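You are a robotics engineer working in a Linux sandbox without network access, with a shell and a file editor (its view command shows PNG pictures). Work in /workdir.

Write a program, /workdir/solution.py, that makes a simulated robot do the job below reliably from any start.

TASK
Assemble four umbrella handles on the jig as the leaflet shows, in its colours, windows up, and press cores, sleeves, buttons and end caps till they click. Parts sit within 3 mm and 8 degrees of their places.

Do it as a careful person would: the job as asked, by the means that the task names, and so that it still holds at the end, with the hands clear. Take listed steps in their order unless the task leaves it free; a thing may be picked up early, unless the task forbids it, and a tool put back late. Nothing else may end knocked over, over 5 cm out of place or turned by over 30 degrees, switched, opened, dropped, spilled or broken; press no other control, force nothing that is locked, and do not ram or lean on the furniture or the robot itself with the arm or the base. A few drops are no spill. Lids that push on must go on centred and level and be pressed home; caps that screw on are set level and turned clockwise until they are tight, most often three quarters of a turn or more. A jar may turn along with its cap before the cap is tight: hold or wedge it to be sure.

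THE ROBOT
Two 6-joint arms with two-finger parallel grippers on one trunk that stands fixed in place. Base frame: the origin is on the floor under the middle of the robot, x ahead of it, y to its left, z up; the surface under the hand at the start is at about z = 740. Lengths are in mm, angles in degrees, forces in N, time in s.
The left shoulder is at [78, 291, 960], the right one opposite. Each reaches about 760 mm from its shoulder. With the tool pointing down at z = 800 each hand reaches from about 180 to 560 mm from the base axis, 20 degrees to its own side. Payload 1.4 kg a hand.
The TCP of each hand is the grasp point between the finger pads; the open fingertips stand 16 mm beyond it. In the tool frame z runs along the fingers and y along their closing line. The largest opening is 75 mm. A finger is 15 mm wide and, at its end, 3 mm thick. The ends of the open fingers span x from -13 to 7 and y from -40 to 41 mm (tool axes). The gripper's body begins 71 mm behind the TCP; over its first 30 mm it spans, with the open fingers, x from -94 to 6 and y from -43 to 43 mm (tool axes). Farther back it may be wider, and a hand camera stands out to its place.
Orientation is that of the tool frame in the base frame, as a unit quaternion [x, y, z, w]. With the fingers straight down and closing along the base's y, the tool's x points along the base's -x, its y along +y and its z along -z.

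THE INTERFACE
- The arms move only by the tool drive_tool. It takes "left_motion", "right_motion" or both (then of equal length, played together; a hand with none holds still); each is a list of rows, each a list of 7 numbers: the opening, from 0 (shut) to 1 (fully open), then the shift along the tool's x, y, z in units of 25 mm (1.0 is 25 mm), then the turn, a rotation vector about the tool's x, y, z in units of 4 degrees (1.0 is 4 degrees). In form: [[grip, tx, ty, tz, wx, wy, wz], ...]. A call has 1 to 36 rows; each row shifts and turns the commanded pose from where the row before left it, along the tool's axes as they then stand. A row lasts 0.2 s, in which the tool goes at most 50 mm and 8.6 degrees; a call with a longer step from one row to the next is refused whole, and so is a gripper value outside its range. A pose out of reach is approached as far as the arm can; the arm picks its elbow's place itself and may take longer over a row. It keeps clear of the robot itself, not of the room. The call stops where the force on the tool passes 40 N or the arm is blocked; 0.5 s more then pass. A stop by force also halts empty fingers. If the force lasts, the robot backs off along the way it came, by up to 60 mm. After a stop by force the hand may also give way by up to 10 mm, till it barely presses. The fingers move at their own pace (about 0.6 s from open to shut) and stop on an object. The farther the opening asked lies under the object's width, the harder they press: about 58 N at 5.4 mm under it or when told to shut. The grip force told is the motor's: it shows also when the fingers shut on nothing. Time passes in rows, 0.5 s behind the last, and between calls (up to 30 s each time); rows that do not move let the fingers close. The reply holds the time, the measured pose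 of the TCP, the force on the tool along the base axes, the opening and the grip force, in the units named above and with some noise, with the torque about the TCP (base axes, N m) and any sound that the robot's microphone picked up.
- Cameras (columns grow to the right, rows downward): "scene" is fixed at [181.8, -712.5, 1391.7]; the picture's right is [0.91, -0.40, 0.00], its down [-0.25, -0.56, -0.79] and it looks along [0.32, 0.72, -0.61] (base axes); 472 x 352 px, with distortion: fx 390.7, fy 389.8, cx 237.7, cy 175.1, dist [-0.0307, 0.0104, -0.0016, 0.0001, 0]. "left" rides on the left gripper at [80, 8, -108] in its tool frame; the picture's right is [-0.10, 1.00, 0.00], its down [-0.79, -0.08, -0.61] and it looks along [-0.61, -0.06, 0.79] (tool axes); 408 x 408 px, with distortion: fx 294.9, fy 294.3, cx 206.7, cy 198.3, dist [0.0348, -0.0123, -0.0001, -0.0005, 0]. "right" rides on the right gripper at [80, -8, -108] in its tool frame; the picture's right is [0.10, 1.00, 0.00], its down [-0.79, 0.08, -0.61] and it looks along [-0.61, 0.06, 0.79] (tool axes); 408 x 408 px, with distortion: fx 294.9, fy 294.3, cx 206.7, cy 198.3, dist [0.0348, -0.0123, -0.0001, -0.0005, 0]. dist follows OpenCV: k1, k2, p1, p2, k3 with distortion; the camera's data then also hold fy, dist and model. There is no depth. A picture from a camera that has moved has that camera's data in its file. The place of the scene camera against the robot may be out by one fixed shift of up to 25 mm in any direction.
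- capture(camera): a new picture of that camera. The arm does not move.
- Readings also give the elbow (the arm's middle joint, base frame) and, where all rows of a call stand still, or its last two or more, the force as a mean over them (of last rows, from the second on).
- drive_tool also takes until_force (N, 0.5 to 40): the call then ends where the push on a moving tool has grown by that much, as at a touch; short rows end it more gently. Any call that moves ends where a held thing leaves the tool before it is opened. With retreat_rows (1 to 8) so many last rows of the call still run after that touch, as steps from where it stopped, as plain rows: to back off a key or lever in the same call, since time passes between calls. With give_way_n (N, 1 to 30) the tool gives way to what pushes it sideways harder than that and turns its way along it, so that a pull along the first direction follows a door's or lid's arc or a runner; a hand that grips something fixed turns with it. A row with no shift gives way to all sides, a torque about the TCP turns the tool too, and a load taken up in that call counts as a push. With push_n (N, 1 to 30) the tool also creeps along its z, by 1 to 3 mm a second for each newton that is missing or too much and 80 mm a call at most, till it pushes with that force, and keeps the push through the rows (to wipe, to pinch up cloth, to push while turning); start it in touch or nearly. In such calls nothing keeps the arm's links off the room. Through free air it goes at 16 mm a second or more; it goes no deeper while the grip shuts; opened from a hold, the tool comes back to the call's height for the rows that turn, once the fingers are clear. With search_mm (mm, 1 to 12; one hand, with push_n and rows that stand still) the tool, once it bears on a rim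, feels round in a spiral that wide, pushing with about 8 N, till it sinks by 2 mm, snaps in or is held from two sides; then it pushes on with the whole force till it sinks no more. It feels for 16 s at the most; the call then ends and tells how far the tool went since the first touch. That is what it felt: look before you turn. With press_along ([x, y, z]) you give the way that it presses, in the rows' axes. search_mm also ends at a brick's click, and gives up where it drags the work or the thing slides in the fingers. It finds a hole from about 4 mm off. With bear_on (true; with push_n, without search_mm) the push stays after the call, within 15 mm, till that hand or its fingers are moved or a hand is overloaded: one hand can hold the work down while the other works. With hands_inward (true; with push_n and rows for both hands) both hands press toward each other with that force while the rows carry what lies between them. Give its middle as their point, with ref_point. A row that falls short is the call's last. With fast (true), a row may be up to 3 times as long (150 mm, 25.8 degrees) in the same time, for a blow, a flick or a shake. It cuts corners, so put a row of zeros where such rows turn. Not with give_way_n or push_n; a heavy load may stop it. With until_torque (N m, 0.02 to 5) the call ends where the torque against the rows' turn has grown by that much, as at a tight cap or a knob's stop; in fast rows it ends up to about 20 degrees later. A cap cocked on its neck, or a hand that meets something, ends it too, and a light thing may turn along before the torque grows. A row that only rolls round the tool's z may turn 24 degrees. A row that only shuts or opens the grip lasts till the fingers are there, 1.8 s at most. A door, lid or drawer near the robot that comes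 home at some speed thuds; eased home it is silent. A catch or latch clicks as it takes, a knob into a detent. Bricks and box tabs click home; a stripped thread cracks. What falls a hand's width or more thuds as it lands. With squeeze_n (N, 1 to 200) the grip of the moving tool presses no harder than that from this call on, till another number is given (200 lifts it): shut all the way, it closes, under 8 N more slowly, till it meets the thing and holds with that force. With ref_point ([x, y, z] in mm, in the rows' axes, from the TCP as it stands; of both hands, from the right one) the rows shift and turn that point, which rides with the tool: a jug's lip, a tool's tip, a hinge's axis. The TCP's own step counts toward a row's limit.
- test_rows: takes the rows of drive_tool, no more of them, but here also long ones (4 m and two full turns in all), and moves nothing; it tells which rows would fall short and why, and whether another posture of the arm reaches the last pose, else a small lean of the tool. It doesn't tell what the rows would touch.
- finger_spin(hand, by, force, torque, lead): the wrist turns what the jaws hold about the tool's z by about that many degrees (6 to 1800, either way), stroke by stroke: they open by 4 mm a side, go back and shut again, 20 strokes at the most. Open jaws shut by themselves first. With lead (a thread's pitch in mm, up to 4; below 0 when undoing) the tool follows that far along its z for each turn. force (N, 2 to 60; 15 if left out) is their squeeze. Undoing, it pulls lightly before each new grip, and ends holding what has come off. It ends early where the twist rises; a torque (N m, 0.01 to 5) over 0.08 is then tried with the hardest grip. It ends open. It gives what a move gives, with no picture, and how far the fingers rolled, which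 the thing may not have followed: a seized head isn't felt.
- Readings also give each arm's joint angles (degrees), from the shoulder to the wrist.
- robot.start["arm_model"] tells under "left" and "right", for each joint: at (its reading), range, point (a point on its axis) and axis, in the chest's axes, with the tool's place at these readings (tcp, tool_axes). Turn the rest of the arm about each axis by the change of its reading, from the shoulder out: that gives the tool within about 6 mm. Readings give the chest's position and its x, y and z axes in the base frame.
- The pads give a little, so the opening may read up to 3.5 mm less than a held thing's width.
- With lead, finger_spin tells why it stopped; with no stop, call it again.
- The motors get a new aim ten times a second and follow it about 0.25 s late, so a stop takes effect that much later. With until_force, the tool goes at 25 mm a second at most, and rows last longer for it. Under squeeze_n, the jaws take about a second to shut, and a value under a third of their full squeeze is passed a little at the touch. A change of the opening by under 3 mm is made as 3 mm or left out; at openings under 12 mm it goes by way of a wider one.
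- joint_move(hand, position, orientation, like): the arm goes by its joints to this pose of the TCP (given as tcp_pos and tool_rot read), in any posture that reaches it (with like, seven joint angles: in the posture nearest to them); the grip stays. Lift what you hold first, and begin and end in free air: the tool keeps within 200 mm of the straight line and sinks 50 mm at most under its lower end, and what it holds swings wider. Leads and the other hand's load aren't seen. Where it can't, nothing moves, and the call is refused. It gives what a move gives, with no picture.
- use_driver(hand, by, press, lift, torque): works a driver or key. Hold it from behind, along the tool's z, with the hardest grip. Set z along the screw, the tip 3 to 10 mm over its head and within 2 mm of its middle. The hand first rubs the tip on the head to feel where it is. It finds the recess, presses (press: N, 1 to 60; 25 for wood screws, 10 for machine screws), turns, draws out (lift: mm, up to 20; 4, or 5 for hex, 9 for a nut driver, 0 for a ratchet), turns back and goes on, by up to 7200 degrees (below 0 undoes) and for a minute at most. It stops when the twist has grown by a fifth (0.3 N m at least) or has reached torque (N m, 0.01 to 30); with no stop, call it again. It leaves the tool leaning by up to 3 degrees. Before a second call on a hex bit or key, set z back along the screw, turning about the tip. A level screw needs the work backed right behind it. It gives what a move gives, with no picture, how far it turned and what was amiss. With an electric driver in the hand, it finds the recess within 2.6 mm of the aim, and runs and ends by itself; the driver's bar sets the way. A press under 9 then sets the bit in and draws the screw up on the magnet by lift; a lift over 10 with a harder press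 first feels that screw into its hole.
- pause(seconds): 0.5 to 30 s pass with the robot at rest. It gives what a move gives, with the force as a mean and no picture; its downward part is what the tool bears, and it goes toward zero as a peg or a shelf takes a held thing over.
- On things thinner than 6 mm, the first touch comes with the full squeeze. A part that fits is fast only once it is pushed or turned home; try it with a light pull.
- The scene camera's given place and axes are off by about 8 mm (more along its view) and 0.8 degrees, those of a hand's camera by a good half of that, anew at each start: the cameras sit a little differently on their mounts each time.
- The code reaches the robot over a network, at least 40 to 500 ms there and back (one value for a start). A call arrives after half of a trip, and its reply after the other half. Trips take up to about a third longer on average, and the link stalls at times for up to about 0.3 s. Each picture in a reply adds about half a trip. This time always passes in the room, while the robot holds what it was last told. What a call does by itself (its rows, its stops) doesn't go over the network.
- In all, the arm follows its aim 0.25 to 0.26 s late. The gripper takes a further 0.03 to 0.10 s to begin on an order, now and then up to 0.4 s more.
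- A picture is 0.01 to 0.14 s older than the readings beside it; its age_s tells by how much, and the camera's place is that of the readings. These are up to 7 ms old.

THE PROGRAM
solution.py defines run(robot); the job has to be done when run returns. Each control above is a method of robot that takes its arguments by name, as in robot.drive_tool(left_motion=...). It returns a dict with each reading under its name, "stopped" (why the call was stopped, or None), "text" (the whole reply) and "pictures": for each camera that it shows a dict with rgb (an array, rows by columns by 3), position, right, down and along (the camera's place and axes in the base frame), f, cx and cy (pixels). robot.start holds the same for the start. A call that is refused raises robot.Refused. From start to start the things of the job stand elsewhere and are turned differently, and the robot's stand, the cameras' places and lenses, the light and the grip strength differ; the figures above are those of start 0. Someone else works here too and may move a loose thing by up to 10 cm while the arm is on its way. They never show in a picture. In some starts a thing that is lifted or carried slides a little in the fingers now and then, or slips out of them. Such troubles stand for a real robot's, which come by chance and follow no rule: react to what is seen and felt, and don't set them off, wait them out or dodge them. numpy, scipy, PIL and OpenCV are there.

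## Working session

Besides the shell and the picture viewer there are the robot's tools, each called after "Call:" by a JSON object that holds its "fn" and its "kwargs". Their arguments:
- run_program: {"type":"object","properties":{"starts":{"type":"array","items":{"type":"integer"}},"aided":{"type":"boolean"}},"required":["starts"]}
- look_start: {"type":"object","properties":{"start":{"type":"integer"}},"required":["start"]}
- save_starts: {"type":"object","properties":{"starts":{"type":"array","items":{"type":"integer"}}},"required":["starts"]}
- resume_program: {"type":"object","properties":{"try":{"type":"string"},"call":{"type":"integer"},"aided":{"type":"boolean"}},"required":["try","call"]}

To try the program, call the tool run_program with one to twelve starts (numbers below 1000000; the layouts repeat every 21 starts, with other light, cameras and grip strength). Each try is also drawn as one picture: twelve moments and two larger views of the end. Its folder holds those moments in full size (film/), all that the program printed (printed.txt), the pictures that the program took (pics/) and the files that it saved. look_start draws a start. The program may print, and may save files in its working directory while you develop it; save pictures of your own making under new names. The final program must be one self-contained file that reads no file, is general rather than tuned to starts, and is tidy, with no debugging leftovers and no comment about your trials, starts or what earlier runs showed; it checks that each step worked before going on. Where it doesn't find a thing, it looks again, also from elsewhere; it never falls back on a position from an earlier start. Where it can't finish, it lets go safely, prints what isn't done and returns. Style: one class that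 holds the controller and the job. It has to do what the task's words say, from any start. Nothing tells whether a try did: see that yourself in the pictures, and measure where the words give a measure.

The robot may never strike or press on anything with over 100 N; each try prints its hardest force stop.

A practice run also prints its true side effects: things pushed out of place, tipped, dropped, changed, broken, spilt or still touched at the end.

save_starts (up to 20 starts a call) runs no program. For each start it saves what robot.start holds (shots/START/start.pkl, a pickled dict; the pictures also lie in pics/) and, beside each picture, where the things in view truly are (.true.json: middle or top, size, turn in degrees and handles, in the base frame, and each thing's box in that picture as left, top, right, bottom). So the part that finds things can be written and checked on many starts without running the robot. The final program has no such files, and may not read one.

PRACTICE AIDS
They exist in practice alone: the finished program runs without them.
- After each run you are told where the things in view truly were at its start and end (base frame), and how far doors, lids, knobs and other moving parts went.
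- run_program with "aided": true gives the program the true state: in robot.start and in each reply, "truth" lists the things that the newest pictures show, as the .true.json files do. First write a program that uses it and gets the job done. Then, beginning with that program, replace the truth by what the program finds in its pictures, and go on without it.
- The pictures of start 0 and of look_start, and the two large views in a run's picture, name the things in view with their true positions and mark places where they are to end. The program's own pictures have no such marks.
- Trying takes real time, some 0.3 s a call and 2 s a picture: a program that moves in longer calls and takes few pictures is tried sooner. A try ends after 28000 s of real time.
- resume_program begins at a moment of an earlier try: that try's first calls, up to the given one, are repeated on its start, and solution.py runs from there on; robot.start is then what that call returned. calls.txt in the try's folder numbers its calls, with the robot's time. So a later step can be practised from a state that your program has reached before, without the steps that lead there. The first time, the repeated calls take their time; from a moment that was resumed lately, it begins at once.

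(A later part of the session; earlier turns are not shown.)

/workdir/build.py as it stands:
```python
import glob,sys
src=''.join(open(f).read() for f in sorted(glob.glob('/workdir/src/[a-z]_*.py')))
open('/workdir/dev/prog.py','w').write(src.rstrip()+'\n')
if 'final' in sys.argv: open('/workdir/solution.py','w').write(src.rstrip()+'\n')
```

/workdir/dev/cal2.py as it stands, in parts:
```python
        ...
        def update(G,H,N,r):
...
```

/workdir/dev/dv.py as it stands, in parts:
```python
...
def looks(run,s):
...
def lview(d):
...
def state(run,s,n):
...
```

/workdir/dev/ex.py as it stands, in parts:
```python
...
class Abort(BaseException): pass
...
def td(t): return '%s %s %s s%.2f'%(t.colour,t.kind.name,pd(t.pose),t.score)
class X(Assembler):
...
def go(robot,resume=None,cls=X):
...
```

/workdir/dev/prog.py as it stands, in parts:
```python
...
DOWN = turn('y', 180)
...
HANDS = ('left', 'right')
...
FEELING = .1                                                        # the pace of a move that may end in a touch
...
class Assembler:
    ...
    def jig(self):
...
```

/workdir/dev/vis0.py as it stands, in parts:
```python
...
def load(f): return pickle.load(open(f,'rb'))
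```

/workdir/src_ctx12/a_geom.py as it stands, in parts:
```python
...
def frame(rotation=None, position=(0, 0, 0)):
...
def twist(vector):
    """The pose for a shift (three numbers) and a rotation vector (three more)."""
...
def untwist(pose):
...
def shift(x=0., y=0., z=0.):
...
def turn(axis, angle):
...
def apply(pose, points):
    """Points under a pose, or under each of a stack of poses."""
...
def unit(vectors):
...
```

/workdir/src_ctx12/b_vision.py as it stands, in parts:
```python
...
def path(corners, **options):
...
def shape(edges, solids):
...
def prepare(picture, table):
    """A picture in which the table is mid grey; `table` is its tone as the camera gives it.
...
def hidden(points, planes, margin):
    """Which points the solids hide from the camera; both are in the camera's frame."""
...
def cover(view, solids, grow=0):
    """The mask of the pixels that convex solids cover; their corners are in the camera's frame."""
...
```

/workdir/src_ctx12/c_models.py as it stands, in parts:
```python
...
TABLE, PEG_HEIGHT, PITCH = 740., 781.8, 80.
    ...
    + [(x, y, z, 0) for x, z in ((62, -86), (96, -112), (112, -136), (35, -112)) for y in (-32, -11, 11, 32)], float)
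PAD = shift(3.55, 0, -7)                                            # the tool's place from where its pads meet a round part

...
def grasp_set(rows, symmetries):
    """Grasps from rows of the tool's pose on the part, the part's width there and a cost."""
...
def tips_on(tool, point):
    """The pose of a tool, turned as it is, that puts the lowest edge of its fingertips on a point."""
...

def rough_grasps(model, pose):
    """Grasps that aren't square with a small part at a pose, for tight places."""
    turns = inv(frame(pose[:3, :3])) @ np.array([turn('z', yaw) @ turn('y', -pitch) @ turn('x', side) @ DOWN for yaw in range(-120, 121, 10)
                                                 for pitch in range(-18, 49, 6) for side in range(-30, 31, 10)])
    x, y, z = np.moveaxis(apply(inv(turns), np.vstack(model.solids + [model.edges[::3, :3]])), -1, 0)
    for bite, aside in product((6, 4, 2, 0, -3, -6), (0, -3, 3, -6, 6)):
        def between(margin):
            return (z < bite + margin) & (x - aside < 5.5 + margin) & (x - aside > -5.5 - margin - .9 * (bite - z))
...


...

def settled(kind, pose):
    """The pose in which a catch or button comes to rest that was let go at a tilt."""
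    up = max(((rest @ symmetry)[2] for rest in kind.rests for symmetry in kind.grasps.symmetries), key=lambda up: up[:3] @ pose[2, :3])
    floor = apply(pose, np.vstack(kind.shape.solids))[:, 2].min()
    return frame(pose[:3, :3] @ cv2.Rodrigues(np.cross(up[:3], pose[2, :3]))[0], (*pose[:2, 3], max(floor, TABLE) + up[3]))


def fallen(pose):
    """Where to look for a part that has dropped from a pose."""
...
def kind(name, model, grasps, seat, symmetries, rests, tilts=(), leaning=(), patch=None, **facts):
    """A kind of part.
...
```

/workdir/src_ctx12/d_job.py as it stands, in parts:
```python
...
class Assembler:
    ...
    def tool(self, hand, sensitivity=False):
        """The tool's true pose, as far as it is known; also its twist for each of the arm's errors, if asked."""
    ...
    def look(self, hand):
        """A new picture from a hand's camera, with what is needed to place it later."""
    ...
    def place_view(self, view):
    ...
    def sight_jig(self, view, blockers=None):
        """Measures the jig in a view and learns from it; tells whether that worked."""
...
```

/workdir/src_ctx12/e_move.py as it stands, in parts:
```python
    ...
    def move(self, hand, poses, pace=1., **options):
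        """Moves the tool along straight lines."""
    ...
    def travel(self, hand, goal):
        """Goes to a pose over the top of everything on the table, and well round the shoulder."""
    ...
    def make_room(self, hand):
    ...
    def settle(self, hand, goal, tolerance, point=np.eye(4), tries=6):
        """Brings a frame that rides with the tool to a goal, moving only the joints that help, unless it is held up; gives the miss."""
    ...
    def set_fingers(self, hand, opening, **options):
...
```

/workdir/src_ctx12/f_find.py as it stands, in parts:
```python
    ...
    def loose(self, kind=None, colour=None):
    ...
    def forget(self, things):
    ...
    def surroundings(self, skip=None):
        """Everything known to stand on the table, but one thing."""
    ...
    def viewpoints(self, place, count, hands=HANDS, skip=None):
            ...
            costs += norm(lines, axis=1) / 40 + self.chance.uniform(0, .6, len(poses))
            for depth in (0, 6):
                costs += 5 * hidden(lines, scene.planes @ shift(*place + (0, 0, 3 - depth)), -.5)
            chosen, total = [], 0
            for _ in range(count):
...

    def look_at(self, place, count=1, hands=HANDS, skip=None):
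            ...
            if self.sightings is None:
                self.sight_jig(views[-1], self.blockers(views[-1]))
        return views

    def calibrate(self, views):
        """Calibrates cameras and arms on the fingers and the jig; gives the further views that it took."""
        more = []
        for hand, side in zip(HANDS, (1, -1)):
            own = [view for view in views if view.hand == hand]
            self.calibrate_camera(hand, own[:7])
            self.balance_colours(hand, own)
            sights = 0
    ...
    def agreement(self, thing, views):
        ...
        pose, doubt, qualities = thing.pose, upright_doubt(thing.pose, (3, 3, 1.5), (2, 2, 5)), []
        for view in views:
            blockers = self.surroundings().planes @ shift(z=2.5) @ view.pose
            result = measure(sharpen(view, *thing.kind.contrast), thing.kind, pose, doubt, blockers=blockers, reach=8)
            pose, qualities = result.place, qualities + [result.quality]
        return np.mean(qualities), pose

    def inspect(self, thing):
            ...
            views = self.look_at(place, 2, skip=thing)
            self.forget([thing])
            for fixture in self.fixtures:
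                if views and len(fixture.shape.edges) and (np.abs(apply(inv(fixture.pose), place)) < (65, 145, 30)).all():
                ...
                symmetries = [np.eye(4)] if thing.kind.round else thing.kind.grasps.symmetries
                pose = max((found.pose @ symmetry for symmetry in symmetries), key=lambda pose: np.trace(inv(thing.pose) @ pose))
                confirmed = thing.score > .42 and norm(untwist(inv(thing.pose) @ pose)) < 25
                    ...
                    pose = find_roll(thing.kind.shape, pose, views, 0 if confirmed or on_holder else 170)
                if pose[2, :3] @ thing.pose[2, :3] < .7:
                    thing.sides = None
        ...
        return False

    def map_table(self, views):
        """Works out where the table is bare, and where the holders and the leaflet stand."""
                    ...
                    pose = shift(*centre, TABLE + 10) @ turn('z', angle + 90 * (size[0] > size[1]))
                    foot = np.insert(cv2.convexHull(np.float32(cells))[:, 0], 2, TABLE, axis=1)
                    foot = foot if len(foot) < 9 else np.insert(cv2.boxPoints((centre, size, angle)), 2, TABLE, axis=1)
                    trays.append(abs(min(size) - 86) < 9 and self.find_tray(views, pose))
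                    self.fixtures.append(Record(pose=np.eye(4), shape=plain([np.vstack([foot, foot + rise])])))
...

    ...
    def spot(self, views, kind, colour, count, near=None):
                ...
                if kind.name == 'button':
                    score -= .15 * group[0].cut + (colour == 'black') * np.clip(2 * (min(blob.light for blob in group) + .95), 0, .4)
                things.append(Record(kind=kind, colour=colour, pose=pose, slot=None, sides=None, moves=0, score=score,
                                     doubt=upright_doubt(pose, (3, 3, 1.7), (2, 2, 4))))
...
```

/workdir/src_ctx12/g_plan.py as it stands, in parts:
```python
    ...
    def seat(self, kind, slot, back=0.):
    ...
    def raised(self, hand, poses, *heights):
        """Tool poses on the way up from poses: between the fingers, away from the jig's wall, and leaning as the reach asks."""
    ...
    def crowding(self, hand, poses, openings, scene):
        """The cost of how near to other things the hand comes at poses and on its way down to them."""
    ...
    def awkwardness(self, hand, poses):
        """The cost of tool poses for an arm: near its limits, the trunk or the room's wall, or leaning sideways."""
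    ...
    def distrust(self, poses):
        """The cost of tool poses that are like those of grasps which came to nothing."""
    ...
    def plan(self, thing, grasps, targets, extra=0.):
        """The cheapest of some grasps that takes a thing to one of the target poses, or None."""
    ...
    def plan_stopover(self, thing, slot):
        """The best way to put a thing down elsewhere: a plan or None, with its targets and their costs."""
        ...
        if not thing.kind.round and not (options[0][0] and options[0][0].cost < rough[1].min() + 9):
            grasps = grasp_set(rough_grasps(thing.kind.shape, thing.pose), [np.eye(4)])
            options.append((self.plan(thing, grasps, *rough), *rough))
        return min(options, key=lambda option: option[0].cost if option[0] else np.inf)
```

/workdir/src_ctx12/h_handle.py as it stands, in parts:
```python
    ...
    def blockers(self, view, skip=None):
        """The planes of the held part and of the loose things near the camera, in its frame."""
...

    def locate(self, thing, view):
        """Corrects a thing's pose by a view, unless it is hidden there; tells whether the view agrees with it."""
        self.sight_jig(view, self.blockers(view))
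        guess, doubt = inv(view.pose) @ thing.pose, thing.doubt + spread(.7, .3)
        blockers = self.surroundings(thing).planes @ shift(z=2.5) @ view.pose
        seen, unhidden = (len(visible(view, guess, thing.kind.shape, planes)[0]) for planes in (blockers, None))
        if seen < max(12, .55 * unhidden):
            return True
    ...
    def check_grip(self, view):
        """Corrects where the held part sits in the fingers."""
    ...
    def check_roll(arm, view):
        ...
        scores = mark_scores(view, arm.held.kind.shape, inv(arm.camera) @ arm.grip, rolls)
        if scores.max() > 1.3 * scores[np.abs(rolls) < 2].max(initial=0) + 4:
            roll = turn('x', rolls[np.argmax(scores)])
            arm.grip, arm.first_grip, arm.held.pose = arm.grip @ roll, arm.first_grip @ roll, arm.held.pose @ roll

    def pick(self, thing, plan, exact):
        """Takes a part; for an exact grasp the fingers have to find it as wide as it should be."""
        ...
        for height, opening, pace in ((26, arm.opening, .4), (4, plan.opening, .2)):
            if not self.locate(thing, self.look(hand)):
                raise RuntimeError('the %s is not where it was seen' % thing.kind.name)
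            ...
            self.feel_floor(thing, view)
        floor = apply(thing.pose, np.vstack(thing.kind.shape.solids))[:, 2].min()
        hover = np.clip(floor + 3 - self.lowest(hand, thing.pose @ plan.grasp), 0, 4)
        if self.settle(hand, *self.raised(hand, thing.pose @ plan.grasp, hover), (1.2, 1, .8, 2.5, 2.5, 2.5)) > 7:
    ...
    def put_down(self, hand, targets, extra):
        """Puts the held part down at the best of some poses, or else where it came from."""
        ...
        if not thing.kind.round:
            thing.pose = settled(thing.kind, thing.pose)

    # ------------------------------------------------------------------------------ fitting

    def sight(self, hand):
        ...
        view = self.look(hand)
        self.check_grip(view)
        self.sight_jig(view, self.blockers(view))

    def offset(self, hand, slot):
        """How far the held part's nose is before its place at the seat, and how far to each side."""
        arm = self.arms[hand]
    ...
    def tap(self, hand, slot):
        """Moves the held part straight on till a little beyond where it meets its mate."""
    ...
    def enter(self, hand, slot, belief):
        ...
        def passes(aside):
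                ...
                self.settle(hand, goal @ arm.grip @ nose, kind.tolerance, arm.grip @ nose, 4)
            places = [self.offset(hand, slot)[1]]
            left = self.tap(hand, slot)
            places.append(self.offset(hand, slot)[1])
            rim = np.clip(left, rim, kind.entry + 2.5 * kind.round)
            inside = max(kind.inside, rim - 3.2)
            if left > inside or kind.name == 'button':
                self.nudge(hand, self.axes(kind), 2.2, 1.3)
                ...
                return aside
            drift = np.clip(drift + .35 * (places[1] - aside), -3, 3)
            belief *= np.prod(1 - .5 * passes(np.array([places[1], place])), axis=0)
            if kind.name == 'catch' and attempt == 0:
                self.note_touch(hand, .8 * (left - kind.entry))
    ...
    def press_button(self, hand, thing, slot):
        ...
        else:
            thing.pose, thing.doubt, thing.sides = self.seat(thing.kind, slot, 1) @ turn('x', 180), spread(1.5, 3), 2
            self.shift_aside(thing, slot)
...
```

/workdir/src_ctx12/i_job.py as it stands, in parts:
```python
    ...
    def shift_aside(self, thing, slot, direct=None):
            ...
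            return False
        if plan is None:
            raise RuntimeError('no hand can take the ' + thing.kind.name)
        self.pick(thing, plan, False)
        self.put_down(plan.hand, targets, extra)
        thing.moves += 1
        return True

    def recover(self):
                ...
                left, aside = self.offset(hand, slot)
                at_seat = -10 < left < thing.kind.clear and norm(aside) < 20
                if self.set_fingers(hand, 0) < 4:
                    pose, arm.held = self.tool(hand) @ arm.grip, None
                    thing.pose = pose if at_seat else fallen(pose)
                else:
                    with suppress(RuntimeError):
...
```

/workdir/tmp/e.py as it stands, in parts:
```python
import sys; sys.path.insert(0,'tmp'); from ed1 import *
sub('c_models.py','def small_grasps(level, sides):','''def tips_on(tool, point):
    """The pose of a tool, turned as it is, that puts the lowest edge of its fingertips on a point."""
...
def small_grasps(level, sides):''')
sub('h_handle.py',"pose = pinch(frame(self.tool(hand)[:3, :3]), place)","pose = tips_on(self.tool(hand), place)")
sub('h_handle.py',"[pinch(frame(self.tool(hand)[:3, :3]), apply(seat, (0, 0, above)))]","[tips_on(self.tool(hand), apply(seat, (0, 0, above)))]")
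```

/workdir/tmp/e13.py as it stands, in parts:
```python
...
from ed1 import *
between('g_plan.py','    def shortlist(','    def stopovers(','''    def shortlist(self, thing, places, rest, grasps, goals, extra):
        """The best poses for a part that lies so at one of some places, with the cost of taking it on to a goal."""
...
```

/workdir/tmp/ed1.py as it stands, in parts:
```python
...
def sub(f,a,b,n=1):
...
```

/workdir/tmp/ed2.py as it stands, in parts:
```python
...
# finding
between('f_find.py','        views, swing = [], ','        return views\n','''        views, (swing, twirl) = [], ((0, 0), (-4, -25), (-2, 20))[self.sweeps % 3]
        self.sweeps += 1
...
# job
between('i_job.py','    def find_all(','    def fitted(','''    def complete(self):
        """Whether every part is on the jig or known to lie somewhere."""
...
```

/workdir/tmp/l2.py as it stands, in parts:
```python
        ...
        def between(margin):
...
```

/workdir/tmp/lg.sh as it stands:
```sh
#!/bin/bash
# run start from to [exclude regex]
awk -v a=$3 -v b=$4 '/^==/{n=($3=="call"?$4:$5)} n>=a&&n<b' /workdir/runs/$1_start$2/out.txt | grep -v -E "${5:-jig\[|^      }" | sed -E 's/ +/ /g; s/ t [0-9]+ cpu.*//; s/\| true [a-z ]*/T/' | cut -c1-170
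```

```bash
cd /workdir && cat tmp/ed1.py | head -20; cat > tmp/e20.py <<'E'
import sys; sys.path.insert(0,'tmp'); from ed1 import *
# leaflet footprint
sub('f_find.py',"""                    foot = np.insert(cv2.convexHull(np.float32(cells))[:, 0], 2, TABLE, axis=1)
                    foot = foot if len(foot) < 9 else np.insert(cv2.boxPoints((centre, size, angle)), 2, TABLE, axis=1)
""","""                    foot = cv2.approxPolyDP(cv2.convexHull(np.float32(cells)), 3, True)[:, 0]
                    foot = foot if mask is behind and 2 < len(foot) < 10 else cv2.boxPoints((centre, size, angle))
                    foot = np.insert(foot, 2, TABLE, axis=1)
""")
# rough grasps
sub('c_models.py',"""PAD = shift(3.55""","""LEANS = np.array([turn('z', yaw) @ turn('y', -pitch) @ turn('x', side) @ DOWN
                  for yaw in range(-120, 121, 10) for pitch in range(-18, 49, 6) for side in range(-36, 37, 9)])
PAD = shift(3.55""")
sub('c_models.py','''def rough_grasps(model, pose):
    """Grasps that aren't square with a small part at a pose, for tight places."""
    turns = inv(frame(pose[:3, :3])) @ np.array([turn('z', yaw) @ turn('y', -pitch) @ turn('x', side) @ DOWN for yaw in range(-120, 121, 10)
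                                                 for pitch in range(-18, 49, 6) for side in range(-30, 31, 10)])
''','''def rough_grasps(model, turns):
    """Grasps of a small part with the tool turned so against it, square or not, for tight places."""
''')
sub('c_models.py',"(0, -3, 3, -6, 6)):\n        def between","(0, -3, 3, -6, 6, -9)):\n        def between")
sub('g_plan.py',"""            grasps = grasp_set(rough_grasps(thing.kind.shape, thing.pose), [np.eye(4)])
""","""            turns = frame(thing.pose[:3, :3].T) @ LEANS @ twist(np.r_[0, 0, 0, self.chance.uniform(-3, 3, 3)])
            grasps = grasp_set(rough_grasps(thing.kind.shape, turns), [np.eye(4)])
""")
sub('g_plan.py',"""        return min(options, key=lambda option: option[0].cost if option[0] else np.inf)
""",'''        return min(options, key=lambda option: option[0].cost if option[0] else np.inf)

    def plan_shove(self, thing):
        """The hand and the two tool poses between which its shut fingertips push a small part to where it is easiest to take."""
        place = (*thing.pose[:2, 3], underside(thing) + 5)
        poses, scene, others, options = np.array([tips_on(lean, place) for lean in LEANS]), self.surroundings(), self.surroundings(thing), []

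        def effort(hand, poses, opening, scene):
            costs = self.awkwardness(hand, poses) + self.distrust(poses)
            rows = np.flatnonzero(costs < 9)
            costs[rows] += self.crowding(hand, poses[rows], opening, scene) if len(rows) else 0
            return np.where(costs < 9, costs, np.inf)

        for heading in range(0, 360, 30):
            way = (self.jig @ turn('z', heading))[:3, 0]
            starts = shift(*-22 * way) @ poses
            costs = {hand: effort(hand, starts, 0, scene) for hand in HANDS}
            for length in (20, 45, 70) if np.isfinite(list(costs.values())).any() else ():
                taking = sum(np.exp(-effort(hand, shift(*(length + 14) * way) @ poses, 36, others)).sum() for hand in HANDS)
                for hand in HANDS:
                    rows = np.argsort(costs[hand])[:200]
                    ends = shift(*length * way) @ poses[rows]
                    totals = (costs[hand][rows] + effort(hand, ends, 0, others)) / 4 - np.log(taking + .001) + length / 50
                    options.append((totals.min(), hand, starts[rows[totals.argmin()]], ends[totals.argmin()]))
        cost, *best = min(options, key=lambda option: option[0], default=[np.inf])
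        if np.isinf(cost):
            raise RuntimeError('no hand can get at the ' + thing.kind.name)
        return best
''')
sub('c_models.py','''def settled(kind, pose):''','''def underside(thing):
    return apply(thing.pose, np.vstack(thing.kind.shape.solids))[:, 2].min()


def settled(thing):''')
sub('c_models.py','''    up = max(((rest @ symmetry)[2] for rest in kind.rests for symmetry in kind.grasps.symmetries), key=lambda up: up[:3] @ pose[2, :3])
    floor = apply(pose, np.vstack(kind.shape.solids))[:, 2].min()
    return frame(pose[:3, :3] @ cv2.Rodrigues(np.cross(up[:3], pose[2, :3]))[0], (*pose[:2, 3], max(floor, TABLE) + up[3]))
''','''    kind, pose = thing.kind, thing.pose
    up = max(((rest @ symmetry)[2] for rest in kind.rests for symmetry in kind.grasps.symmetries), key=lambda up: up[:3] @ pose[2, :3])
    return frame(pose[:3, :3] @ cv2.Rodrigues(np.cross(up[:3], pose[2, :3]))[0], (*pose[:2, 3], max(underside(thing), TABLE) + up[3]))
''')
sub('h_handle.py',"settled(thing.kind, thing.pose)","settled(thing)")
sub('h_handle.py',"""        floor = apply(thing.pose, np.vstack(thing.kind.shape.solids))[:, 2].min()
        hover = np.clip(floor + 3 -""","""        hover = np.clip(underside(thing) + 3 -""")
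sub('h_handle.py','''    # ------------------------------------------------------------------------------ fitting
''','''    def shove(self, thing):
        """Pushes a small part that no hand can take out of its tight place."""
        hand, start, end = self.plan_shove(thing)
        self.failures.append(start)
        self.make_room(hand)
        self.arms[hand].opening = 0.
        above, near = self.raised(hand, start, 55, 15)
        self.travel(hand, above)
        for pose in (near, start):
            view = self.look(hand)
            self.sight_jig(view, self.blockers(view))
            self.move(hand, [pose], .2)
        self.settle(hand, start, (2, 2, 1.5, 3, 3, 3), tries=3)
        self.move(hand, [end], FEELING)
        thing.pose, thing.score = shift(*.8 * (end - start)[:3, 3]) @ thing.pose, 0.
        self.move(hand, self.raised(hand, self.tool(hand), 20, 55), .3)

    # ------------------------------------------------------------------------------ fitting
''')
sub('i_job.py',"""        if plan is None:
            raise RuntimeError('no hand can take the ' + thing.kind.name)
        self.pick(thing, plan, False)
        self.put_down(plan.hand, targets, extra)
        thing.moves += 1
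        return True
""","""        if plan:
            self.pick(thing, plan, False)
            self.put_down(plan.hand, targets, extra)
            thing.moves += 1
        elif thing.kind.round or in_handle(thing):
            raise RuntimeError('no hand can take the ' + thing.kind.name)
        else:
            self.shove(thing)
        return True
""")
sub('c_models.py','''def settled(thing):''','''def in_handle(thing):
    """Whether a thing is a catch or button that sits in a handle, and not on the table or a holder."""
    return not thing.kind.round and thing.pose[2, 3] > PEG_HEIGHT + 4


def settled(thing):''')
# locate
sub('h_handle.py','''        """Corrects a thing's pose by a view, unless it is hidden there; tells whether the view agrees with it."""''','''        """Corrects a thing's pose by a view, unless it is hidden or half sunk in a handle; tells whether the view agrees with it."""''')
sub('h_handle.py',"if seen < max(12, .55 * unhidden):","if seen < max(12, .55 * unhidden) or in_handle(thing):")
sub('h_handle.py',"self.seat(thing.kind, slot, 1) @ turn('x', 180)","self.seat(thing.kind, slot) @ turn('x', 180)")
# recover
sub('i_job.py',"""                at_seat = -10 < left < thing.kind.clear and norm(aside) < 20
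                if self.set_fingers(hand, 0) < 4:
                    pose, arm.held = self.tool(hand) @ arm.grip, None
                    thing.pose = pose if at_seat else fallen(pose)
""","""                at_seat = -10 < left < thing.kind.clear and norm(aside) < 35
                if self.set_fingers(hand, 0) < 4:
                    pose, arm.held = self.tool(hand) @ arm.grip, None
                    thing.pose = pose if at_seat else fallen(pose)
                    if not thing.kind.round and norm(aside) < 35:
                        thing.pose = frame(pose[:3, :3], self.seat(thing.kind, slot)[:3, 3])
""")
# viewpoints / wall mask
sub('f_find.py',"""            for depth in (0, 6):
                costs += 5 * hidden(lines, scene.planes @ shift(*place + (0, 0, 3 - depth)), -.5)
""","""            for offset in ((0, 0, 3), (0, 0, -3), (-6, 0, -1), (6, 0, -1)):
                costs += 3 * hidden(lines - offset, scene.planes @ shift(*place + offset), -.5)
""")
sub('f_find.py',"""                self.sight_jig(views[-1], self.blockers(views[-1]))
        return views
""",'''                self.sight_jig(views[-1], self.blockers(views[-1]))
        return views

    def mask_wall(self, view, place):
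        """Leaves the jig's wall out of a view if it stands between the camera and a place."""
        eye, spot = apply(inv(self.jig), [view.pose[:3, 3], place])[:, 0]
        if eye < 17 < spot or spot < 0 < eye:
            corners = apply(inv(view.pose) @ self.jig, self.work.solids[0])
            view.free = view.free & ~cover(view, [corners])
''')
sub('f_find.py',"""            self.forget([thing])
            for fixture""","""            for view in views:
                self.mask_wall(view, place)
            self.forget([thing])
            for fixture""")
sub('f_find.py',"key=lambda pose: np.trace(inv(thing.pose) @ pose))","key=lambda pose: np.diag(inv(thing.pose) @ pose) @ (1, 1, 3, 0))")
sub('f_find.py',"if pose[2, :3] @ thing.pose[2, :3] < .7:","if pose[:3, 2] @ thing.pose[:3, 2] < .5:")
sub('f_find.py',"""                    score -= .15 * group[0].cut + (colour == 'black') * np.clip(2 * (min(blob.light for blob in group) + .95), 0, .4)
""","""                    lights = [blob.light for blob in group]
                    unlike = {'black': min(lights) + .95, 'white': -.55 - max(lights)}.get(colour, 0)
                    score -= .15 * group[0].cut + np.clip(2 * unlike, 0, .45)
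""")
# roll
sub('h_handle.py',"""        if scores.max() > 1.3 * scores[np.abs(rolls) < 2].max(initial=0) + 4:
            roll = turn('x', rolls[np.argmax(scores)])
""","""        best = np.argmax(np.where(np.abs(rolls) < 10, 1.3 * scores + 4, scores))
        if scores[best] > 1.3 * scores[rolls == 0].max(initial=0) + 4:
            roll = turn('x', rolls[best])
""")
sub('h_handle.py',"""        self.check_grip(view)
        self.sight_jig(view, self.blockers(view))
""","""        self.check_grip(view)
        self.sight_jig(view, self.blockers(view))
        if abs(self.arms[hand].grip[1, 2]) > .62:
            raise RuntimeError('the %s has rolled in the fingers' % self.arms[hand].held.kind.name)
""")
sub('h_handle.py',"""            places = [self.offset(hand, slot)[1]]
            left = self.tap(hand, slot)
            places.append(self.offset(hand, slot)[1])
            rim = np.clip(left, rim, kind.entry + 2.5 * kind.round)
            inside = max(kind.inside, rim - 3.2)
""","""            if norm(self.offset(hand, slot)[1] - aside) > 10:
                break
            left = self.tap(hand, slot)
            touched = self.offset(hand, slot)[1]
            if kind.round:
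                rim = np.clip(left, rim, kind.entry + 2.5)
            inside = max(kind.inside, rim - (1.9 if kind.name == 'button' else 3.2))
""")
sub('h_handle.py',"""            drift = np.clip(drift + .35 * (places[1] - aside), -3, 3)
            belief *= np.prod(1 - .5 * passes(np.array([places[1], place])), axis=0)
""","""            drift = np.clip(drift + .35 * (touched - aside), -3, 3)
            belief *= np.prod(1 - .5 * passes(np.array([touched, place])), axis=0)
            if kind.name == 'button':
                rim = np.clip(depth, rim, kind.entry + 2)
""")
E
python tmp/e20.py && python build.py && cat > tmp/l6.py <<'E'
from v1 import *
r,s=('032',73)
S=load('runs/032_start73/survey_0081.pkl'); L=looks(r,s); A=state(r,s,81)
views=[]
for n in S['calls']:
    v=lview([d for d in L if d['n']==n][-1]); w=prepare(v.lens,A.arms[v.hand].table); vars(v).update(vars(w)); A.place_view(v); views.append(v)
A.map_table(views)
for f in A.fixtures:
    P=np.vstack(f.shape.solids)
    if P[:,2].max()>900: print(np.round(P[P[:,2]<800,:2]).astype(int).tolist())
th=min(A.loose('catch'),key=lambda t:norm(t.pose[:3,3]-(553,0,753))); A.failures=[]
pickle.dump(A.fixtures,open('tmp/fix73.pkl','wb'))
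for name,rel in (('up',shift(29.4,-70,753-781.8)@turn('z',157)),('lying',shift(30.4,-87,740-781.8)@turn('z',92)@th.kind.rests[1])):
    th.pose=A.jig@rel
    for i in range(3):
        t=time.time(); q=A.plan_stopover(th,2)[0]; print(name,q and (q.hand,round(q.cost,1),np.round(untwist(q.start@q.grasp@DOWN)[3:]),q.width,q.opening),'%.0fs'%(time.time()-t))
    t=time.time(); h,a,b=A.plan_shove(th); print(h,a[:3,3],b[:3,3],np.round(untwist(a@DOWN)[3:]),'%.0fs'%(time.time()-t))
E
python tmp/l6.py
```

```text
import re
def sub(f,a,b,n=1):
    s=open('src/'+f).read(); assert s.count(a)>=1,(f,a); assert n!=1 or s.count(a)==1,(f,a,s.count(a)); open('src/'+f,'w').write(s.replace(a,b))
def between(f,a,b,new):
    s=open('src/'+f).read(); i=s.index(a); j=s.index(b,i) if b else len(s); open('src/'+f,'w').write(s[:i]+new+s[j:])
[[722, 667], [722, 700], [659, 739], [578, 739], [578, 661], [647, 658]]
[[722, 196], [662, 190], [599, 172], [596, 163], [659, -227], [722, -218]]
up ('left', np.float64(22.3), array([-25., -11.,  -3.]), np.float64(23.31818543132161), np.float64(37.31818543132161)) 20s
up ('left', np.float64(20.1), array([-21., -13.,  -2.]), np.float64(25.408454382433902), np.float64(39.4084543824339)) 20s
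up ('left', np.float64(21.9), array([-26., -11.,  -2.]), np.float64(26.260123127592628), np.float64(40.26012312759263)) 20sTraceback (most recent call last):
  File "/workdir/tmp/l6.py", line 17, in <module>
    t=time.time(); h,a,b=A.plan_shove(th); print(h,a[:3,3],b[:3,3],np.round(untwist(a@DOWN)[3:]),'%.0fs'%(time.time()-t))
                         ~~~~~~~~~~~~^^^^
  File "/workdir/dev/prog.py", line 1715, in plan_shove
    raise RuntimeError('no hand can get at the ' + thing.kind.name)
RuntimeError: no hand can get at the catch
```

```bash
cd /workdir && cat > tmp/l7.py <<'E'
from v1 import *
r,s=('032',73); A=state(r,s,81); A.fixtures=load('tmp/fix73.pkl')
th=min(A.loose('catch'),key=lambda t:norm(t.pose[:3,3]-(553,0,753))); A.failures=[]
for name,rel in (('up',shift(29.4,-70,753-781.8)@turn('z',157)),('lying',shift(30.4,-87,740-781.8)@turn('z',92)@th.kind.rests[1])):
    th.pose=A.jig@rel; scene=A.surroundings()
    for hz,dx in product((5,th.pose[2,3]-740+1),(0,4,8)):
      poses=np.array([tips_on(l,(th.pose[0,3]+dx,th.pose[1,3],740+hz)) for l in LEANS])
      for heading in range(0,360,30):
        way=turn('z',heading)[:3,0]; st=shift(*-22*way)@poses
        for h in HANDS:
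            c=A.awkwardness(h,st); rows=np.flatnonzero(c<20); cr=A.crowding(h,st[rows],0,scene); k=np.argmin(c[rows]+cr)
            if np.isfinite(cr[k]) and heading not in (150,180,210): print(name,'%.0f'%hz,dx,heading,h,'aw %.1f cr %.1f'%(c[rows[k]],cr[k]),np.round(untwist(st[rows[k]]@DOWN)[3:]))
E
python tmp/l7.py
```

```text
up 5 0 90 right aw 2.9 cr 17.7 [ 37. -14.  15.]
up 5 0 120 left aw 1.8 cr 12.7 [-27. -18.  -4.]
up 5 0 120 right aw 1.2 cr 0.5 [ 18. -18.   3.]
up 5 0 240 left aw 0.8 cr 0.7 [-18. -18.  -3.]
up 5 0 240 right aw 2.6 cr 11.0 [ 27. -18.   4.]
up 5 0 270 right aw 5.2 cr 20.6 [ 37. -14.  15.]
up 5 4 90 left aw 2.3 cr 20.7 [-31. -19. -25.]
up 5 4 90 right aw 3.1 cr 1.1 [ 27. -12.   3.]
up 5 4 120 left aw 1.2 cr 4.0 [-20. -22. -14.]
up 5 4 120 right aw 0.8 cr 0.5 [ 16. -19.  -7.]
up 5 4 240 left aw 0.8 cr 0.5 [-16. -19.   7.]
up 5 4 240 right aw 1.6 cr 3.5 [ 37. -37.  84.]
up 5 4 270 left aw 0.9 cr 6.0 [-19. -16. -13.]
up 5 8 90 left aw 0.8 cr 16.0 [-20. -22. -14.]
up 5 8 90 right aw 0.9 cr 2.3 [ 18. -18.   3.]
up 5 8 120 left aw 0.8 cr 0.8 [-18. -24.  -4.]
up 5 8 120 right aw 0.3 cr 0.0 [  7. -25.  -8.]
up 5 8 240 left aw 0.2 cr 0.0 [ -9. -24.  -2.]
up 5 8 240 right aw 1.2 cr 1.0 [ 18. -24.   4.]
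up 5 8 270 left aw 0.8 cr 2.5 [-18. -18.  -3.]
up 5 8 270 right aw 1.2 cr 16.0 [ 20. -22.  14.]
up 14 0 90 right aw 2.4 cr 2.9 [ 27. -12.   3.]
up 14 0 120 left aw 0.7 cr 1.7 [-25. -25. -34.]
up 14 0 120 right aw 0.4 cr 0.1 [ 38. -45. 104.]
up 14 0 240 left aw 0.8 cr 0.0 [-18. -18.  -3.]
up 14 0 240 right aw 0.7 cr 1.8 [ 18. -24.   4.]
up 14 0 270 left aw 2.9 cr 3.9 [-18. -12.  -2.]
up 14 0 270 right aw 5.2 cr 13.3 [ 37. -14.  15.]
up 14 4 90 left aw 1.7 cr 4.3 [-27. -18.  -4.]
up 14 4 90 right aw 3.1 cr 0.0 [ 36. -12.   4.]
up 14 4 120 left aw 0.7 cr 0.0 [-23. -26. -24.]
up 14 4 120 right aw 0.1 cr 0.0 [ 25. -34.  93.]
up 14 4 240 left aw 0.2 cr 0.0 [-11. -23. -12.]
up 14 4 240 right aw 0.7 cr 0.0 [ 23. -26.  24.]
up 14 4 270 left aw 1.1 cr 3.6 [-17. -13.   8.]
up 14 4 270 right aw 1.9 cr 5.9 [ 27. -18.   4.]
up 14 8 90 left aw 2.3 cr 1.4 [-26. -14.   7.]
up 14 8 90 right aw 0.9 cr 0.1 [ 18. -18.   3.]
up 14 8 120 left aw 0.2 cr 0.0 [-14. -28. -22.]
up 14 8 120 right aw 0.0 cr 0.0 [ 29. -35.  76.]
up 14 8 240 left aw 0.2 cr 0.0 [-19. -26. -41.]
up 14 8 240 right aw 0.2 cr 0.1 [ 11. -29.  12.]
up 14 8 270 left aw 0.8 cr 0.5 [-18. -18.  -3.]
up 14 8 270 right aw 1.6 cr 2.2 [ 29. -21.  15.]
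lying 5 0 90 right aw 3.0 cr 4.4 [ 36. -12.   4.]
lying 5 0 120 left aw 3.0 cr 1.5 [-27. -18.  -4.]
lying 5 0 120 right aw 0.8 cr 0.5 [ 18. -18.   3.]
lying 5 0 240 left aw 1.5 cr 0.5 [-18. -18.  -3.]
lying 5 0 240 right aw 2.4 cr 2.0 [ 40. -23.  28.]
lying 5 0 270 right aw 3.8 cr 17.7 [ 37. -14.  15.]
lying 5 4 60 right aw 4.5 cr 17.0 [36. -6.  2.]
lying 5 4 90 left aw 1.6 cr 20.7 [-29. -21. -15.]
lying 5 4 90 right aw 2.3 cr 0.6 [ 27. -12.   3.]
lying 5 4 120 left aw 1.4 cr 1.8 [-31. -25. -26.]
lying 5 4 120 right aw 0.0 cr 0.6 [ 37. -37.  84.]
lying 5 4 240 left aw 0.5 cr 0.9 [ -9. -24.  -2.]
lying 5 4 240 right aw 1.6 cr 0.1 [ 29. -21.  15.]
lying 5 4 270 left aw 2.2 cr 2.3 [-19. -16. -13.]
lying 5 4 270 right aw 4.9 cr 8.1 [ 37. -14.  15.]
lying 5 8 90 left aw 2.0 cr 16.1 [-20. -22. -14.]
lying 5 8 90 right aw 1.0 cr 0.7 [ 39. -40.  99.]
lying 5 8 120 left aw 0.8 cr 0.9 [-23. -26. -24.]
lying 5 8 120 right aw 0.1 cr 0.0 [ 35. -42.  90.]
lying 5 8 240 left aw 0.7 cr 0.0 [-18. -24.  -4.]
lying 5 8 240 right aw 0.7 cr 0.0 [ 18. -24.   4.]
lying 5 8 270 left aw 1.0 cr 2.3 [-18. -18.  -3.]
lying 5 8 270 right aw 3.3 cr 2.3 [ 18. -18.   3.]
lying 7 0 90 right aw 3.0 cr 1.9 [ 36. -12.   4.]
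lying 7 0 120 left aw 3.1 cr 1.3 [-27. -18.  -4.]
lying 7 0 120 right aw 0.8 cr 0.0 [ 18. -18.   3.]
lying 7 0 240 left aw 1.5 cr 0.1 [-18. -18.  -3.]
lying 7 0 240 right aw 0.8 cr 2.6 [ 20. -22.  14.]
lying 7 0 270 right aw 3.8 cr 13.0 [ 37. -14.  15.]
lying 7 4 60 right aw 4.5 cr 17.0 [36. -6.  2.]
lying 7 4 90 left aw 3.2 cr 17.9 [-26. -14.   7.]
lying 7 4 90 right aw 1.7 cr 0.5 [ 28. -15.  14.]
lying 7 4 120 left aw 1.3 cr 1.0 [-18. -24.  -4.]
lying 7 4 120 right aw 0.0 cr 0.6 [ 37. -37.  84.]
lying 7 4 240 left aw 0.9 cr 0.0 [-16. -19.   7.]
lying 7 4 240 right aw 0.7 cr 0.9 [ 37. -37.  84.]
lying 7 4 270 left aw 2.3 cr 2.3 [-19. -16. -13.]
lying 7 4 270 right aw 2.7 cr 9.3 [ 31. -19.  25.]
lying 7 8 90 left aw 1.7 cr 3.5 [-29. -21. -15.]
lying 7 8 90 right aw 1.0 cr 0.3 [ 39. -40.  99.]
lying 7 8 120 left aw 1.6 cr 0.0 [-27. -24.  -6.]
lying 7 8 120 right aw 0.1 cr 0.0 [ 25. -30.  77.]
lying 7 8 240 left aw 0.7 cr 0.0 [-18. -24.  -4.]
lying 7 8 240 right aw 0.3 cr 0.3 [ 30. -38.  92.]
lying 7 8 270 left aw 1.0 cr 1.1 [-18. -18.  -3.]
lying 7 8 270 right aw 3.3 cr 0.9 [ 18. -18.   3.]
```

```bash
cd /workdir && cat > tmp/e21.py <<'E'
import sys; sys.path.insert(0,'tmp'); from ed1 import *
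between('g_plan.py','    def plan_shove(',None,'''    def effort(self, hand, poses, opening, scene):
        """The cost of getting a hand to tool poses."""
        costs = self.awkwardness(hand, poses)
        rows = np.flatnonzero(costs < 12)
        if len(rows):
            costs[rows] += self.crowding(hand, poses[rows], opening, scene)
        return np.where(costs < 12, costs, np.inf)

    def plan_shove(self, thing):
        """A hand, and the two poses between which its shut fingertips push a small part to where it is easiest to take."""
        place = (*thing.pose[:2, 3], max(underside(thing) + 5, thing.pose[2, 3] - 3))
        poses, scene, others = np.array([tips_on(lean, place) for lean in LEANS]), self.surroundings(), self.surroundings(thing)
        best, limit = None, np.inf
        for heading in range(0, 360, 45):
            way, across = (self.jig @ turn('z', heading))[:3, :2].T
            lines = np.vstack([shift(*side * across) @ poses for side in (-4, 0, 4)])
            for hand in HANDS:
                starts = shift(*-22 * way) @ lines
                costs = self.effort(hand, starts, 0, scene) + self.distrust(starts)
                rows = np.argsort(costs)[:300]
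                for length in (5, 25, 50) if np.isfinite(costs.min()) else ():
                    ends, grasps = shift(*length * way) @ lines[rows], shift(*(length + 14) * way) @ poses[::2]
                    ease = sum(np.exp(-self.effort(taker, grasps, 36, others) / 2).sum() for taker in HANDS)
                    totals = (costs[rows] + self.effort(hand, ends, 0, others)) / 5 - np.log(ease + .001)
                    if totals.min() < limit:
                        limit, best = totals.min(), (hand, starts[rows[totals.argmin()]], ends[totals.argmin()])
        if best is None:
            raise RuntimeError('no hand can get at the ' + thing.kind.name)
        return best
''')
E
python tmp/e21.py && python build.py && cat > tmp/l7.py <<'E'
from v1 import *
r,s=('032',73); A=state(r,s,81); A.fixtures=load('tmp/fix73.pkl')
th=min(A.loose('catch'),key=lambda t:norm(t.pose[:3,3]-(553,0,753))); A.failures=[]
for name,rel in (('up',shift(29.4,-70,753-781.8)@turn('z',157)),('lying',shift(30.4,-87,740-781.8)@turn('z',92)@th.kind.rests[1])):
    th.pose=A.jig@rel
    for i in range(3):
        t=time.time(); q=A.plan_stopover(th,2)[0]; print(name,th.pose[:3,3],q and (q.hand,round(q.cost,1),np.round(untwist(q.start@q.grasp@DOWN)[3:]),q.width,q.opening),'%.0fs'%(time.time()-t))
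        t=time.time(); h,a,b=A.plan_shove(th); print('  shove',h,apply(a,(0,0,16)),apply(b,(0,0,16)),np.round(untwist(a@DOWN)[3:]),'%.0fs'%(time.time()-t))
        d=(b-a)[:3,3]; th.pose=shift(*d-8*unit(d))@th.pose
E
python tmp/l7.py
```

```text
up [551.44  -1.49 752.86] ('left', np.float64(22.3), array([-25., -11.,  -3.]), np.float64(23.31818543132161), np.float64(37.31818543132161)) 20s
  shove right [574.94  -1.45 753.1 ] [502.94  -0.98 753.08] [ 22. -31.  68.] 19s
up [487.44  -1.07 752.84] ('right', np.float64(0.0), array([ 17., -27.,  65.]), np.float64(17.2), np.float64(31.2)) 1s
  shove left [509.19  -1.65 749.85] [437.2   -1.18 749.83] [   5.   -9. -120.] 84s
up [423.45  -0.66 752.83] ('left', np.float64(0.0), array([ -1.,  -6., -23.]), np.float64(22.5), np.float64(36.5)) 1s
  shove left [440.94   9.74 750.97] [389.7  -40.84 750.96] [ -7. -10. -70.] 155s
lying [552.33 -18.5  746.02] None 9s
  shove right [561.34 -39.61 746.56] [561.52 -12.61 746.56] [ 19. -16.  13.] 18s
lying [552.46   0.5  746.02] None 9s
  shove right [561.69 -21.52 746.  ] [561.87   5.48 746.  ] [ 36. -12.   4.] 17s
lying [552.58  19.5  746.02] ('left', np.float64(34.3), array([-11., -19.,  -4.]), np.float64(27.47982938283404), np.float64(41.47982938283404)) 8sTraceback (most recent call last):
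  File "/workdir/tmp/l7.py", line 8, in <module>
    t=time.time(); h,a,b=A.plan_shove(th); print('  shove',h,apply(a,(0,0,16)),apply(b,(0,0,16)),np.round(untwist(a@DOWN)[3:]),'%.0fs'%(time.time()-t))
                         ~~~~~~~~~~~~^^^^
  File "/workdir/dev/prog.py", line 1718, in plan_shove
    raise RuntimeError('no hand can get at the ' + thing.kind.name)
RuntimeError: no hand can get at the catch
```

```bash
cd /workdir && cat > tmp/e22.py <<'E'
import sys; sys.path.insert(0,'tmp'); from ed1 import *
between('g_plan.py','\n    def effort(',None,'')
between('h_handle.py','    def shove(','    # ---------','''    def drag_out(self, thing):
        """Sets the shut fingertips on a small part that lies too close behind the jig's wall, and drags it away from there."""
        place, scene = thing.pose[:3, 3] + (3, 0, thing.pose[2, 3] - underside(thing) - 5), self.surroundings(thing)
        poses = np.array([tips_on(lean, place) for lean in LEANS])
        costs = np.array([self.awkwardness(hand, poses) + self.crowding(hand, poses, 0, scene) for hand in HANDS])
        if np.isinf(costs.min()):
            raise RuntimeError('no hand can get at the ' + thing.kind.name)
        hand, pose = HANDS[costs.min(1).argmin()], poses[costs.min(0).argmin()]
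        self.make_room(hand)
        self.arms[hand].opening = 0.
        above, near = self.raised(hand, pose, 55, 10)
        self.travel(hand, above)
        self.glance(hand)
        self.move(hand, [near], .2)
        self.settle(hand, near, (1.5, 1.5, 1.5, 3, 3, 3), tries=3)
        self.move(hand, [shift(z=-4) @ pose, tips_on(turn('y', -10) @ pose, place + (24, 0, -4))], FEELING)
        thing.pose, thing.score = shift(18) @ thing.pose, 0.
        self.move(hand, self.raised(hand, self.tool(hand), 20, 55), .3)

''')
sub('i_job.py',"""        if plan:
            self.pick(thing, plan, False)
            self.put_down(plan.hand, targets, extra)
            thing.moves += 1
        elif thing.kind.round or in_handle(thing):
            raise RuntimeError('no hand can take the ' + thing.kind.name)
        else:
            self.shove(thing)
        return True
""","""        x, y, _ = apply(inv(self.jig), thing.pose[:3, 3])
        if 17 < x < 60 and abs(y) < 175 and not thing.kind.round and (plan is None or plan.cost > 26):
            self.drag_out(thing)
        elif plan is None:
            raise RuntimeError('no hand can take the ' + thing.kind.name)
        else:
            self.pick(thing, plan, False)
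            self.put_down(plan.hand, targets, extra)
            thing.moves += 1
        return True
""")
sub('h_handle.py','''    def locate(self, thing, view):''','''    def glance(self, hand):
        """A new picture, placed by the jig if that is in it."""
        view = self.look(hand)
        self.sight_jig(view, self.blockers(view))
        return view

    def locate(self, thing, view):''')
sub('h_handle.py','''        self.sight_jig(view, self.blockers(view))
        guess, doubt =''','''        guess, doubt =''')
sub('h_handle.py',"if not self.locate(thing, self.look(hand)):","if not self.locate(thing, self.glance(hand)):")
sub('h_handle.py',"""        view = self.look(hand)
        self.locate(thing, view)""","""        view = self.glance(hand)
        self.locate(thing, view)""")
sub('h_handle.py',"""                view = self.look(hand)
                self.sight_jig(view, self.blockers(view))
                there =""","""                self.glance(hand)
                there =""")
E
python tmp/e22.py && python build.py && cat > solution.py <<'E'
import sys;sys.path.insert(0,'/workdir/dev')
from ex import *
class Y(X):
    def find_all(s):
        s.fixtures=load('/workdir/tmp/fix73.pkl'); s.failures=[]; return True
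    def drag_out(s,th):
        print('  DRAG',s.robot.n,td(th)); X.drag_out(s,th)
    def mount(s,h,slot): raise Abort()
def run(robot): go(robot,'/workdir/runs/032_start73/state_0440.pkl',Y)
E
```

```text
(no output)
```

Call:
{"fn": "resume_program", "kwargs": {"try": "032_start73", "call": 440, "aided": true}}

```text
start 73: the program ran to its end; ended at 1363 s after 175 calls; force stops 0; side effects: hj catch0 is still touched; picture: runs/035_start73/film.png
truly, at the start (base frame, mm): beige catch middle [274.0, -112.0, 753.0], turned -23.0 degrees; beige catch middle [359.0, 10.0, 753.0], turned -170.0 degrees; beige catch middle [269.0, -12.0, 753.0], turned -131.0 degrees; sprung core middle [359.0, -147.0, 767.0], turned -180.0 degrees; sprung core middle [359.0, -209.0, 767.0], turned 180.0 degrees; sprung core middle [359.0, -271.0, 767.0], turned -180.0 degrees; sprung core middle [359.0, -333.0, 767.0], turned -180.0 degrees; black grip sleeve middle [307.0, 282.0, 770.0], turned 179.0 degrees; blue grip sleeve middle [309.0, 406.0, 770.0], turned 179.0 degrees; pink grip sleeve middle [308.0, 344.0, 770.0], turned 179.0 degrees; teal grip sleeve middle [307.0, 220.0, 770.0], turned 179.0 degrees; red button middle [450.0, -393.0, 744.0], turned 118.0 degrees; white button middle [409.0, -175.0, 744.0], turned 31.0 degrees; black button middle [556.0, -207.0, 744.0], turned 166.0 degrees; yellow button middle [306.0, -226.0, 744.0], turned -19.0 degrees; end cap middle [492.0, 382.0, 770.0], turned -176.0 degrees
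truly, at the end (base frame, mm): beige catch middle [548.0, 306.0, 788.0], turned 31.0 degrees; beige catch middle [493.0, 191.0, 786.0], turned 180.0 degrees; beige catch middle [494.0, 111.0, 786.0], turned -180.0 degrees; beige catch middle [338.0, -428.0, 746.0], turned 5.0 degrees; sprung core middle [483.0, 190.0, 782.0], turned 90.0 degrees; sprung core middle [483.0, 110.0, 782.0], turned -90.0 degrees; blue grip sleeve middle [309.0, 406.0, 770.0], turned 179.0 degrees; pink grip sleeve middle [308.0, 344.0, 770.0], turned 179.0 degrees; red button middle [450.0, -393.0, 744.0], turned 118.0 degrees; white button middle [409.0, -175.0, 744.0], turned 31.0 degrees; black button middle [556.0, -207.0, 744.0], turned 166.0 degrees; yellow button middle [306.0, -226.0, 744.0], turned -19.0 degrees; end cap middle [492.0, 382.0, 770.0], turned -176.0 degrees; end cap middle [552.0, 490.0, 770.0], turned -176.0 degrees; end cap middle [522.0, 436.0, 770.0], turned -176.0 degrees; end cap middle [462.0, 328.0, 770.0], turned -176.0 degrees
```

```bash
cd /workdir && bash tmp/lg.sh 035 73 0 2000 "jig\[|^      |settle" | head -50
```

```text
== clear call 440
 inspect[440+4] beige catch (553 -6 753) yaw 164 tilt 2 s0.53 -> (552 -18 746) yaw 99 tilt 77 s0.72 T(554 -17 746) yaw 92.0 tilt 77
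 stage? beige catch (552 -18 746) yaw 99 tilt 77 s0.72 direct None
 DRAG 444 beige catch (552 -18 746) yaw 99 tilt 77 s0.72
 STAGED beige catch (570 -18 746) yaw 99 tilt 77 s0.00 call 453
== clear call 453
 inspect[453+4] beige catch (570 -18 746) yaw 99 tilt 77 s0.00 -> (554 -20 746) yaw 94 tilt 77 s0.65 T(556 -17 746) yaw 88.0 tilt 77
 stage? beige catch (554 -20 746) yaw 94 tilt 77 s0.65 direct None
 DRAG 457 beige catch (554 -20 746) yaw 94 tilt 77 s0.65
 STAGED beige catch (572 -20 746) yaw 94 tilt 77 s0.00 call 463
== clear call 463
 inspect[463+4] beige catch (572 -20 746) yaw 94 tilt 77 s0.00 -> (554 -19 746) yaw 102 tilt 77 s0.62 T(556 -17 746) yaw 88.0 tilt 77
 stage? beige catch (554 -19 746) yaw 102 tilt 77 s0.62 direct None
 DRAG 467 beige catch (554 -19 746) yaw 102 tilt 77 s0.62
 STAGED beige catch (572 -19 746) yaw 102 tilt 77 s0.00 call 474
== clear call 474
 inspect[474+9] beige catch (572 -19 746) yaw 102 tilt 77 s0.00 -> (551 -18 746) yaw 100 tilt 74 s0.62 T(555 -17 746) yaw 91.0 tilt 77
 stage? beige catch (551 -18 746) yaw 100 tilt 74 s0.62 direct None
 DRAG 483 beige catch (551 -18 746) yaw 100 tilt 74 s0.62
 STAGED beige catch (569 -18 746) yaw 100 tilt 74 s0.00 call 489
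== clear call 489
 inspect[489+4] beige catch (569 -18 746) yaw 100 tilt 74 s0.00 -> (557 -21 746) yaw 97 tilt 77 s0.68 T(559 -19 746) yaw 87.0 tilt 77
 stage? beige catch (557 -21 746) yaw 97 tilt 77 s0.68 direct None
 DRAG 493 beige catch (557 -21 746) yaw 97 tilt 77 s0.68
 STAGED beige catch (575 -21 746) yaw 97 tilt 77 s0.00 call 498
== clear call 498
 inspect[498+4] beige catch (575 -21 746) yaw 97 tilt 77 s0.00 -> (558 -22 746) yaw 95 tilt 76 s0.65 T(560 -20 746) yaw 85.0 tilt 77
 stage? beige catch (558 -22 746) yaw 95 tilt 76 s0.65 direct None
 DRAG 502 beige catch (558 -22 746) yaw 95 tilt 76 s0.65
 STAGED beige catch (576 -22 746) yaw 95 tilt 76 s0.00 call 509
== clear call 509
 inspect[509+4] beige catch (576 -22 746) yaw 95 tilt 76 s0.00 -> (553 -24 746) yaw 106 tilt 79 s0.60 T(555 -23 746) yaw 90.0 tilt 77
 stage? beige catch (553 -24 746) yaw 106 tilt 79 s0.60 direct None
 DRAG 513 beige catch (553 -24 746) yaw 106 tilt 79 s0.60
 STAGED beige catch (571 -24 746) yaw 106 tilt 79 s0.00 call 520
== clear call 520
 inspect[520+4] beige catch (571 -24 746) yaw 106 tilt 79 s0.00 -> (555 -27 746) yaw 103 tilt 78 s0.65 T(557 -25 746) yaw 94.0 tilt 77
 stage? beige catch (555 -27 746) yaw 103 tilt 78 s0.65 direct None
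 DRAG 524 beige catch (555 -27 746) yaw 103 tilt 78 s0.65
 STAGED beige catch (573 -27 746) yaw 103 tilt 78 s0.00 call 531
== clear call 531
 inspect[531+4] beige catch (573 -27 746) yaw 103 tilt 78 s0.00 -> (555 -27 746) yaw 100 tilt 76 s0.65 T(557 -25 746) yaw 92.0 tilt 77
 stage? beige catch (555 -27 746) yaw 100 tilt 76 s0.65 direct None
 DRAG 535 beige catch (555 -27 746) yaw 100 tilt 76 s0.65
 STAGED beige catch (573 -27 746) yaw 100 tilt 76 s0.00 call 540
== clear call 540
 inspect[540+8] beige catch (573 -27 746) yaw 100 tilt 76 s0.00 -> (552 -29 747) yaw 102 tilt 75 s0.76 T(555 -28 746) yaw 98.0 tilt 77
 stage? beige catch (552 -29 747) yaw 102 tilt 75 s0.76 direct None
 DRAG 548 beige catch (552 -29 747) yaw 102 tilt 75 s0.76
 STAGED beige catch (570 -29 747) yaw 102 tilt 75 s0.00 call 556
```

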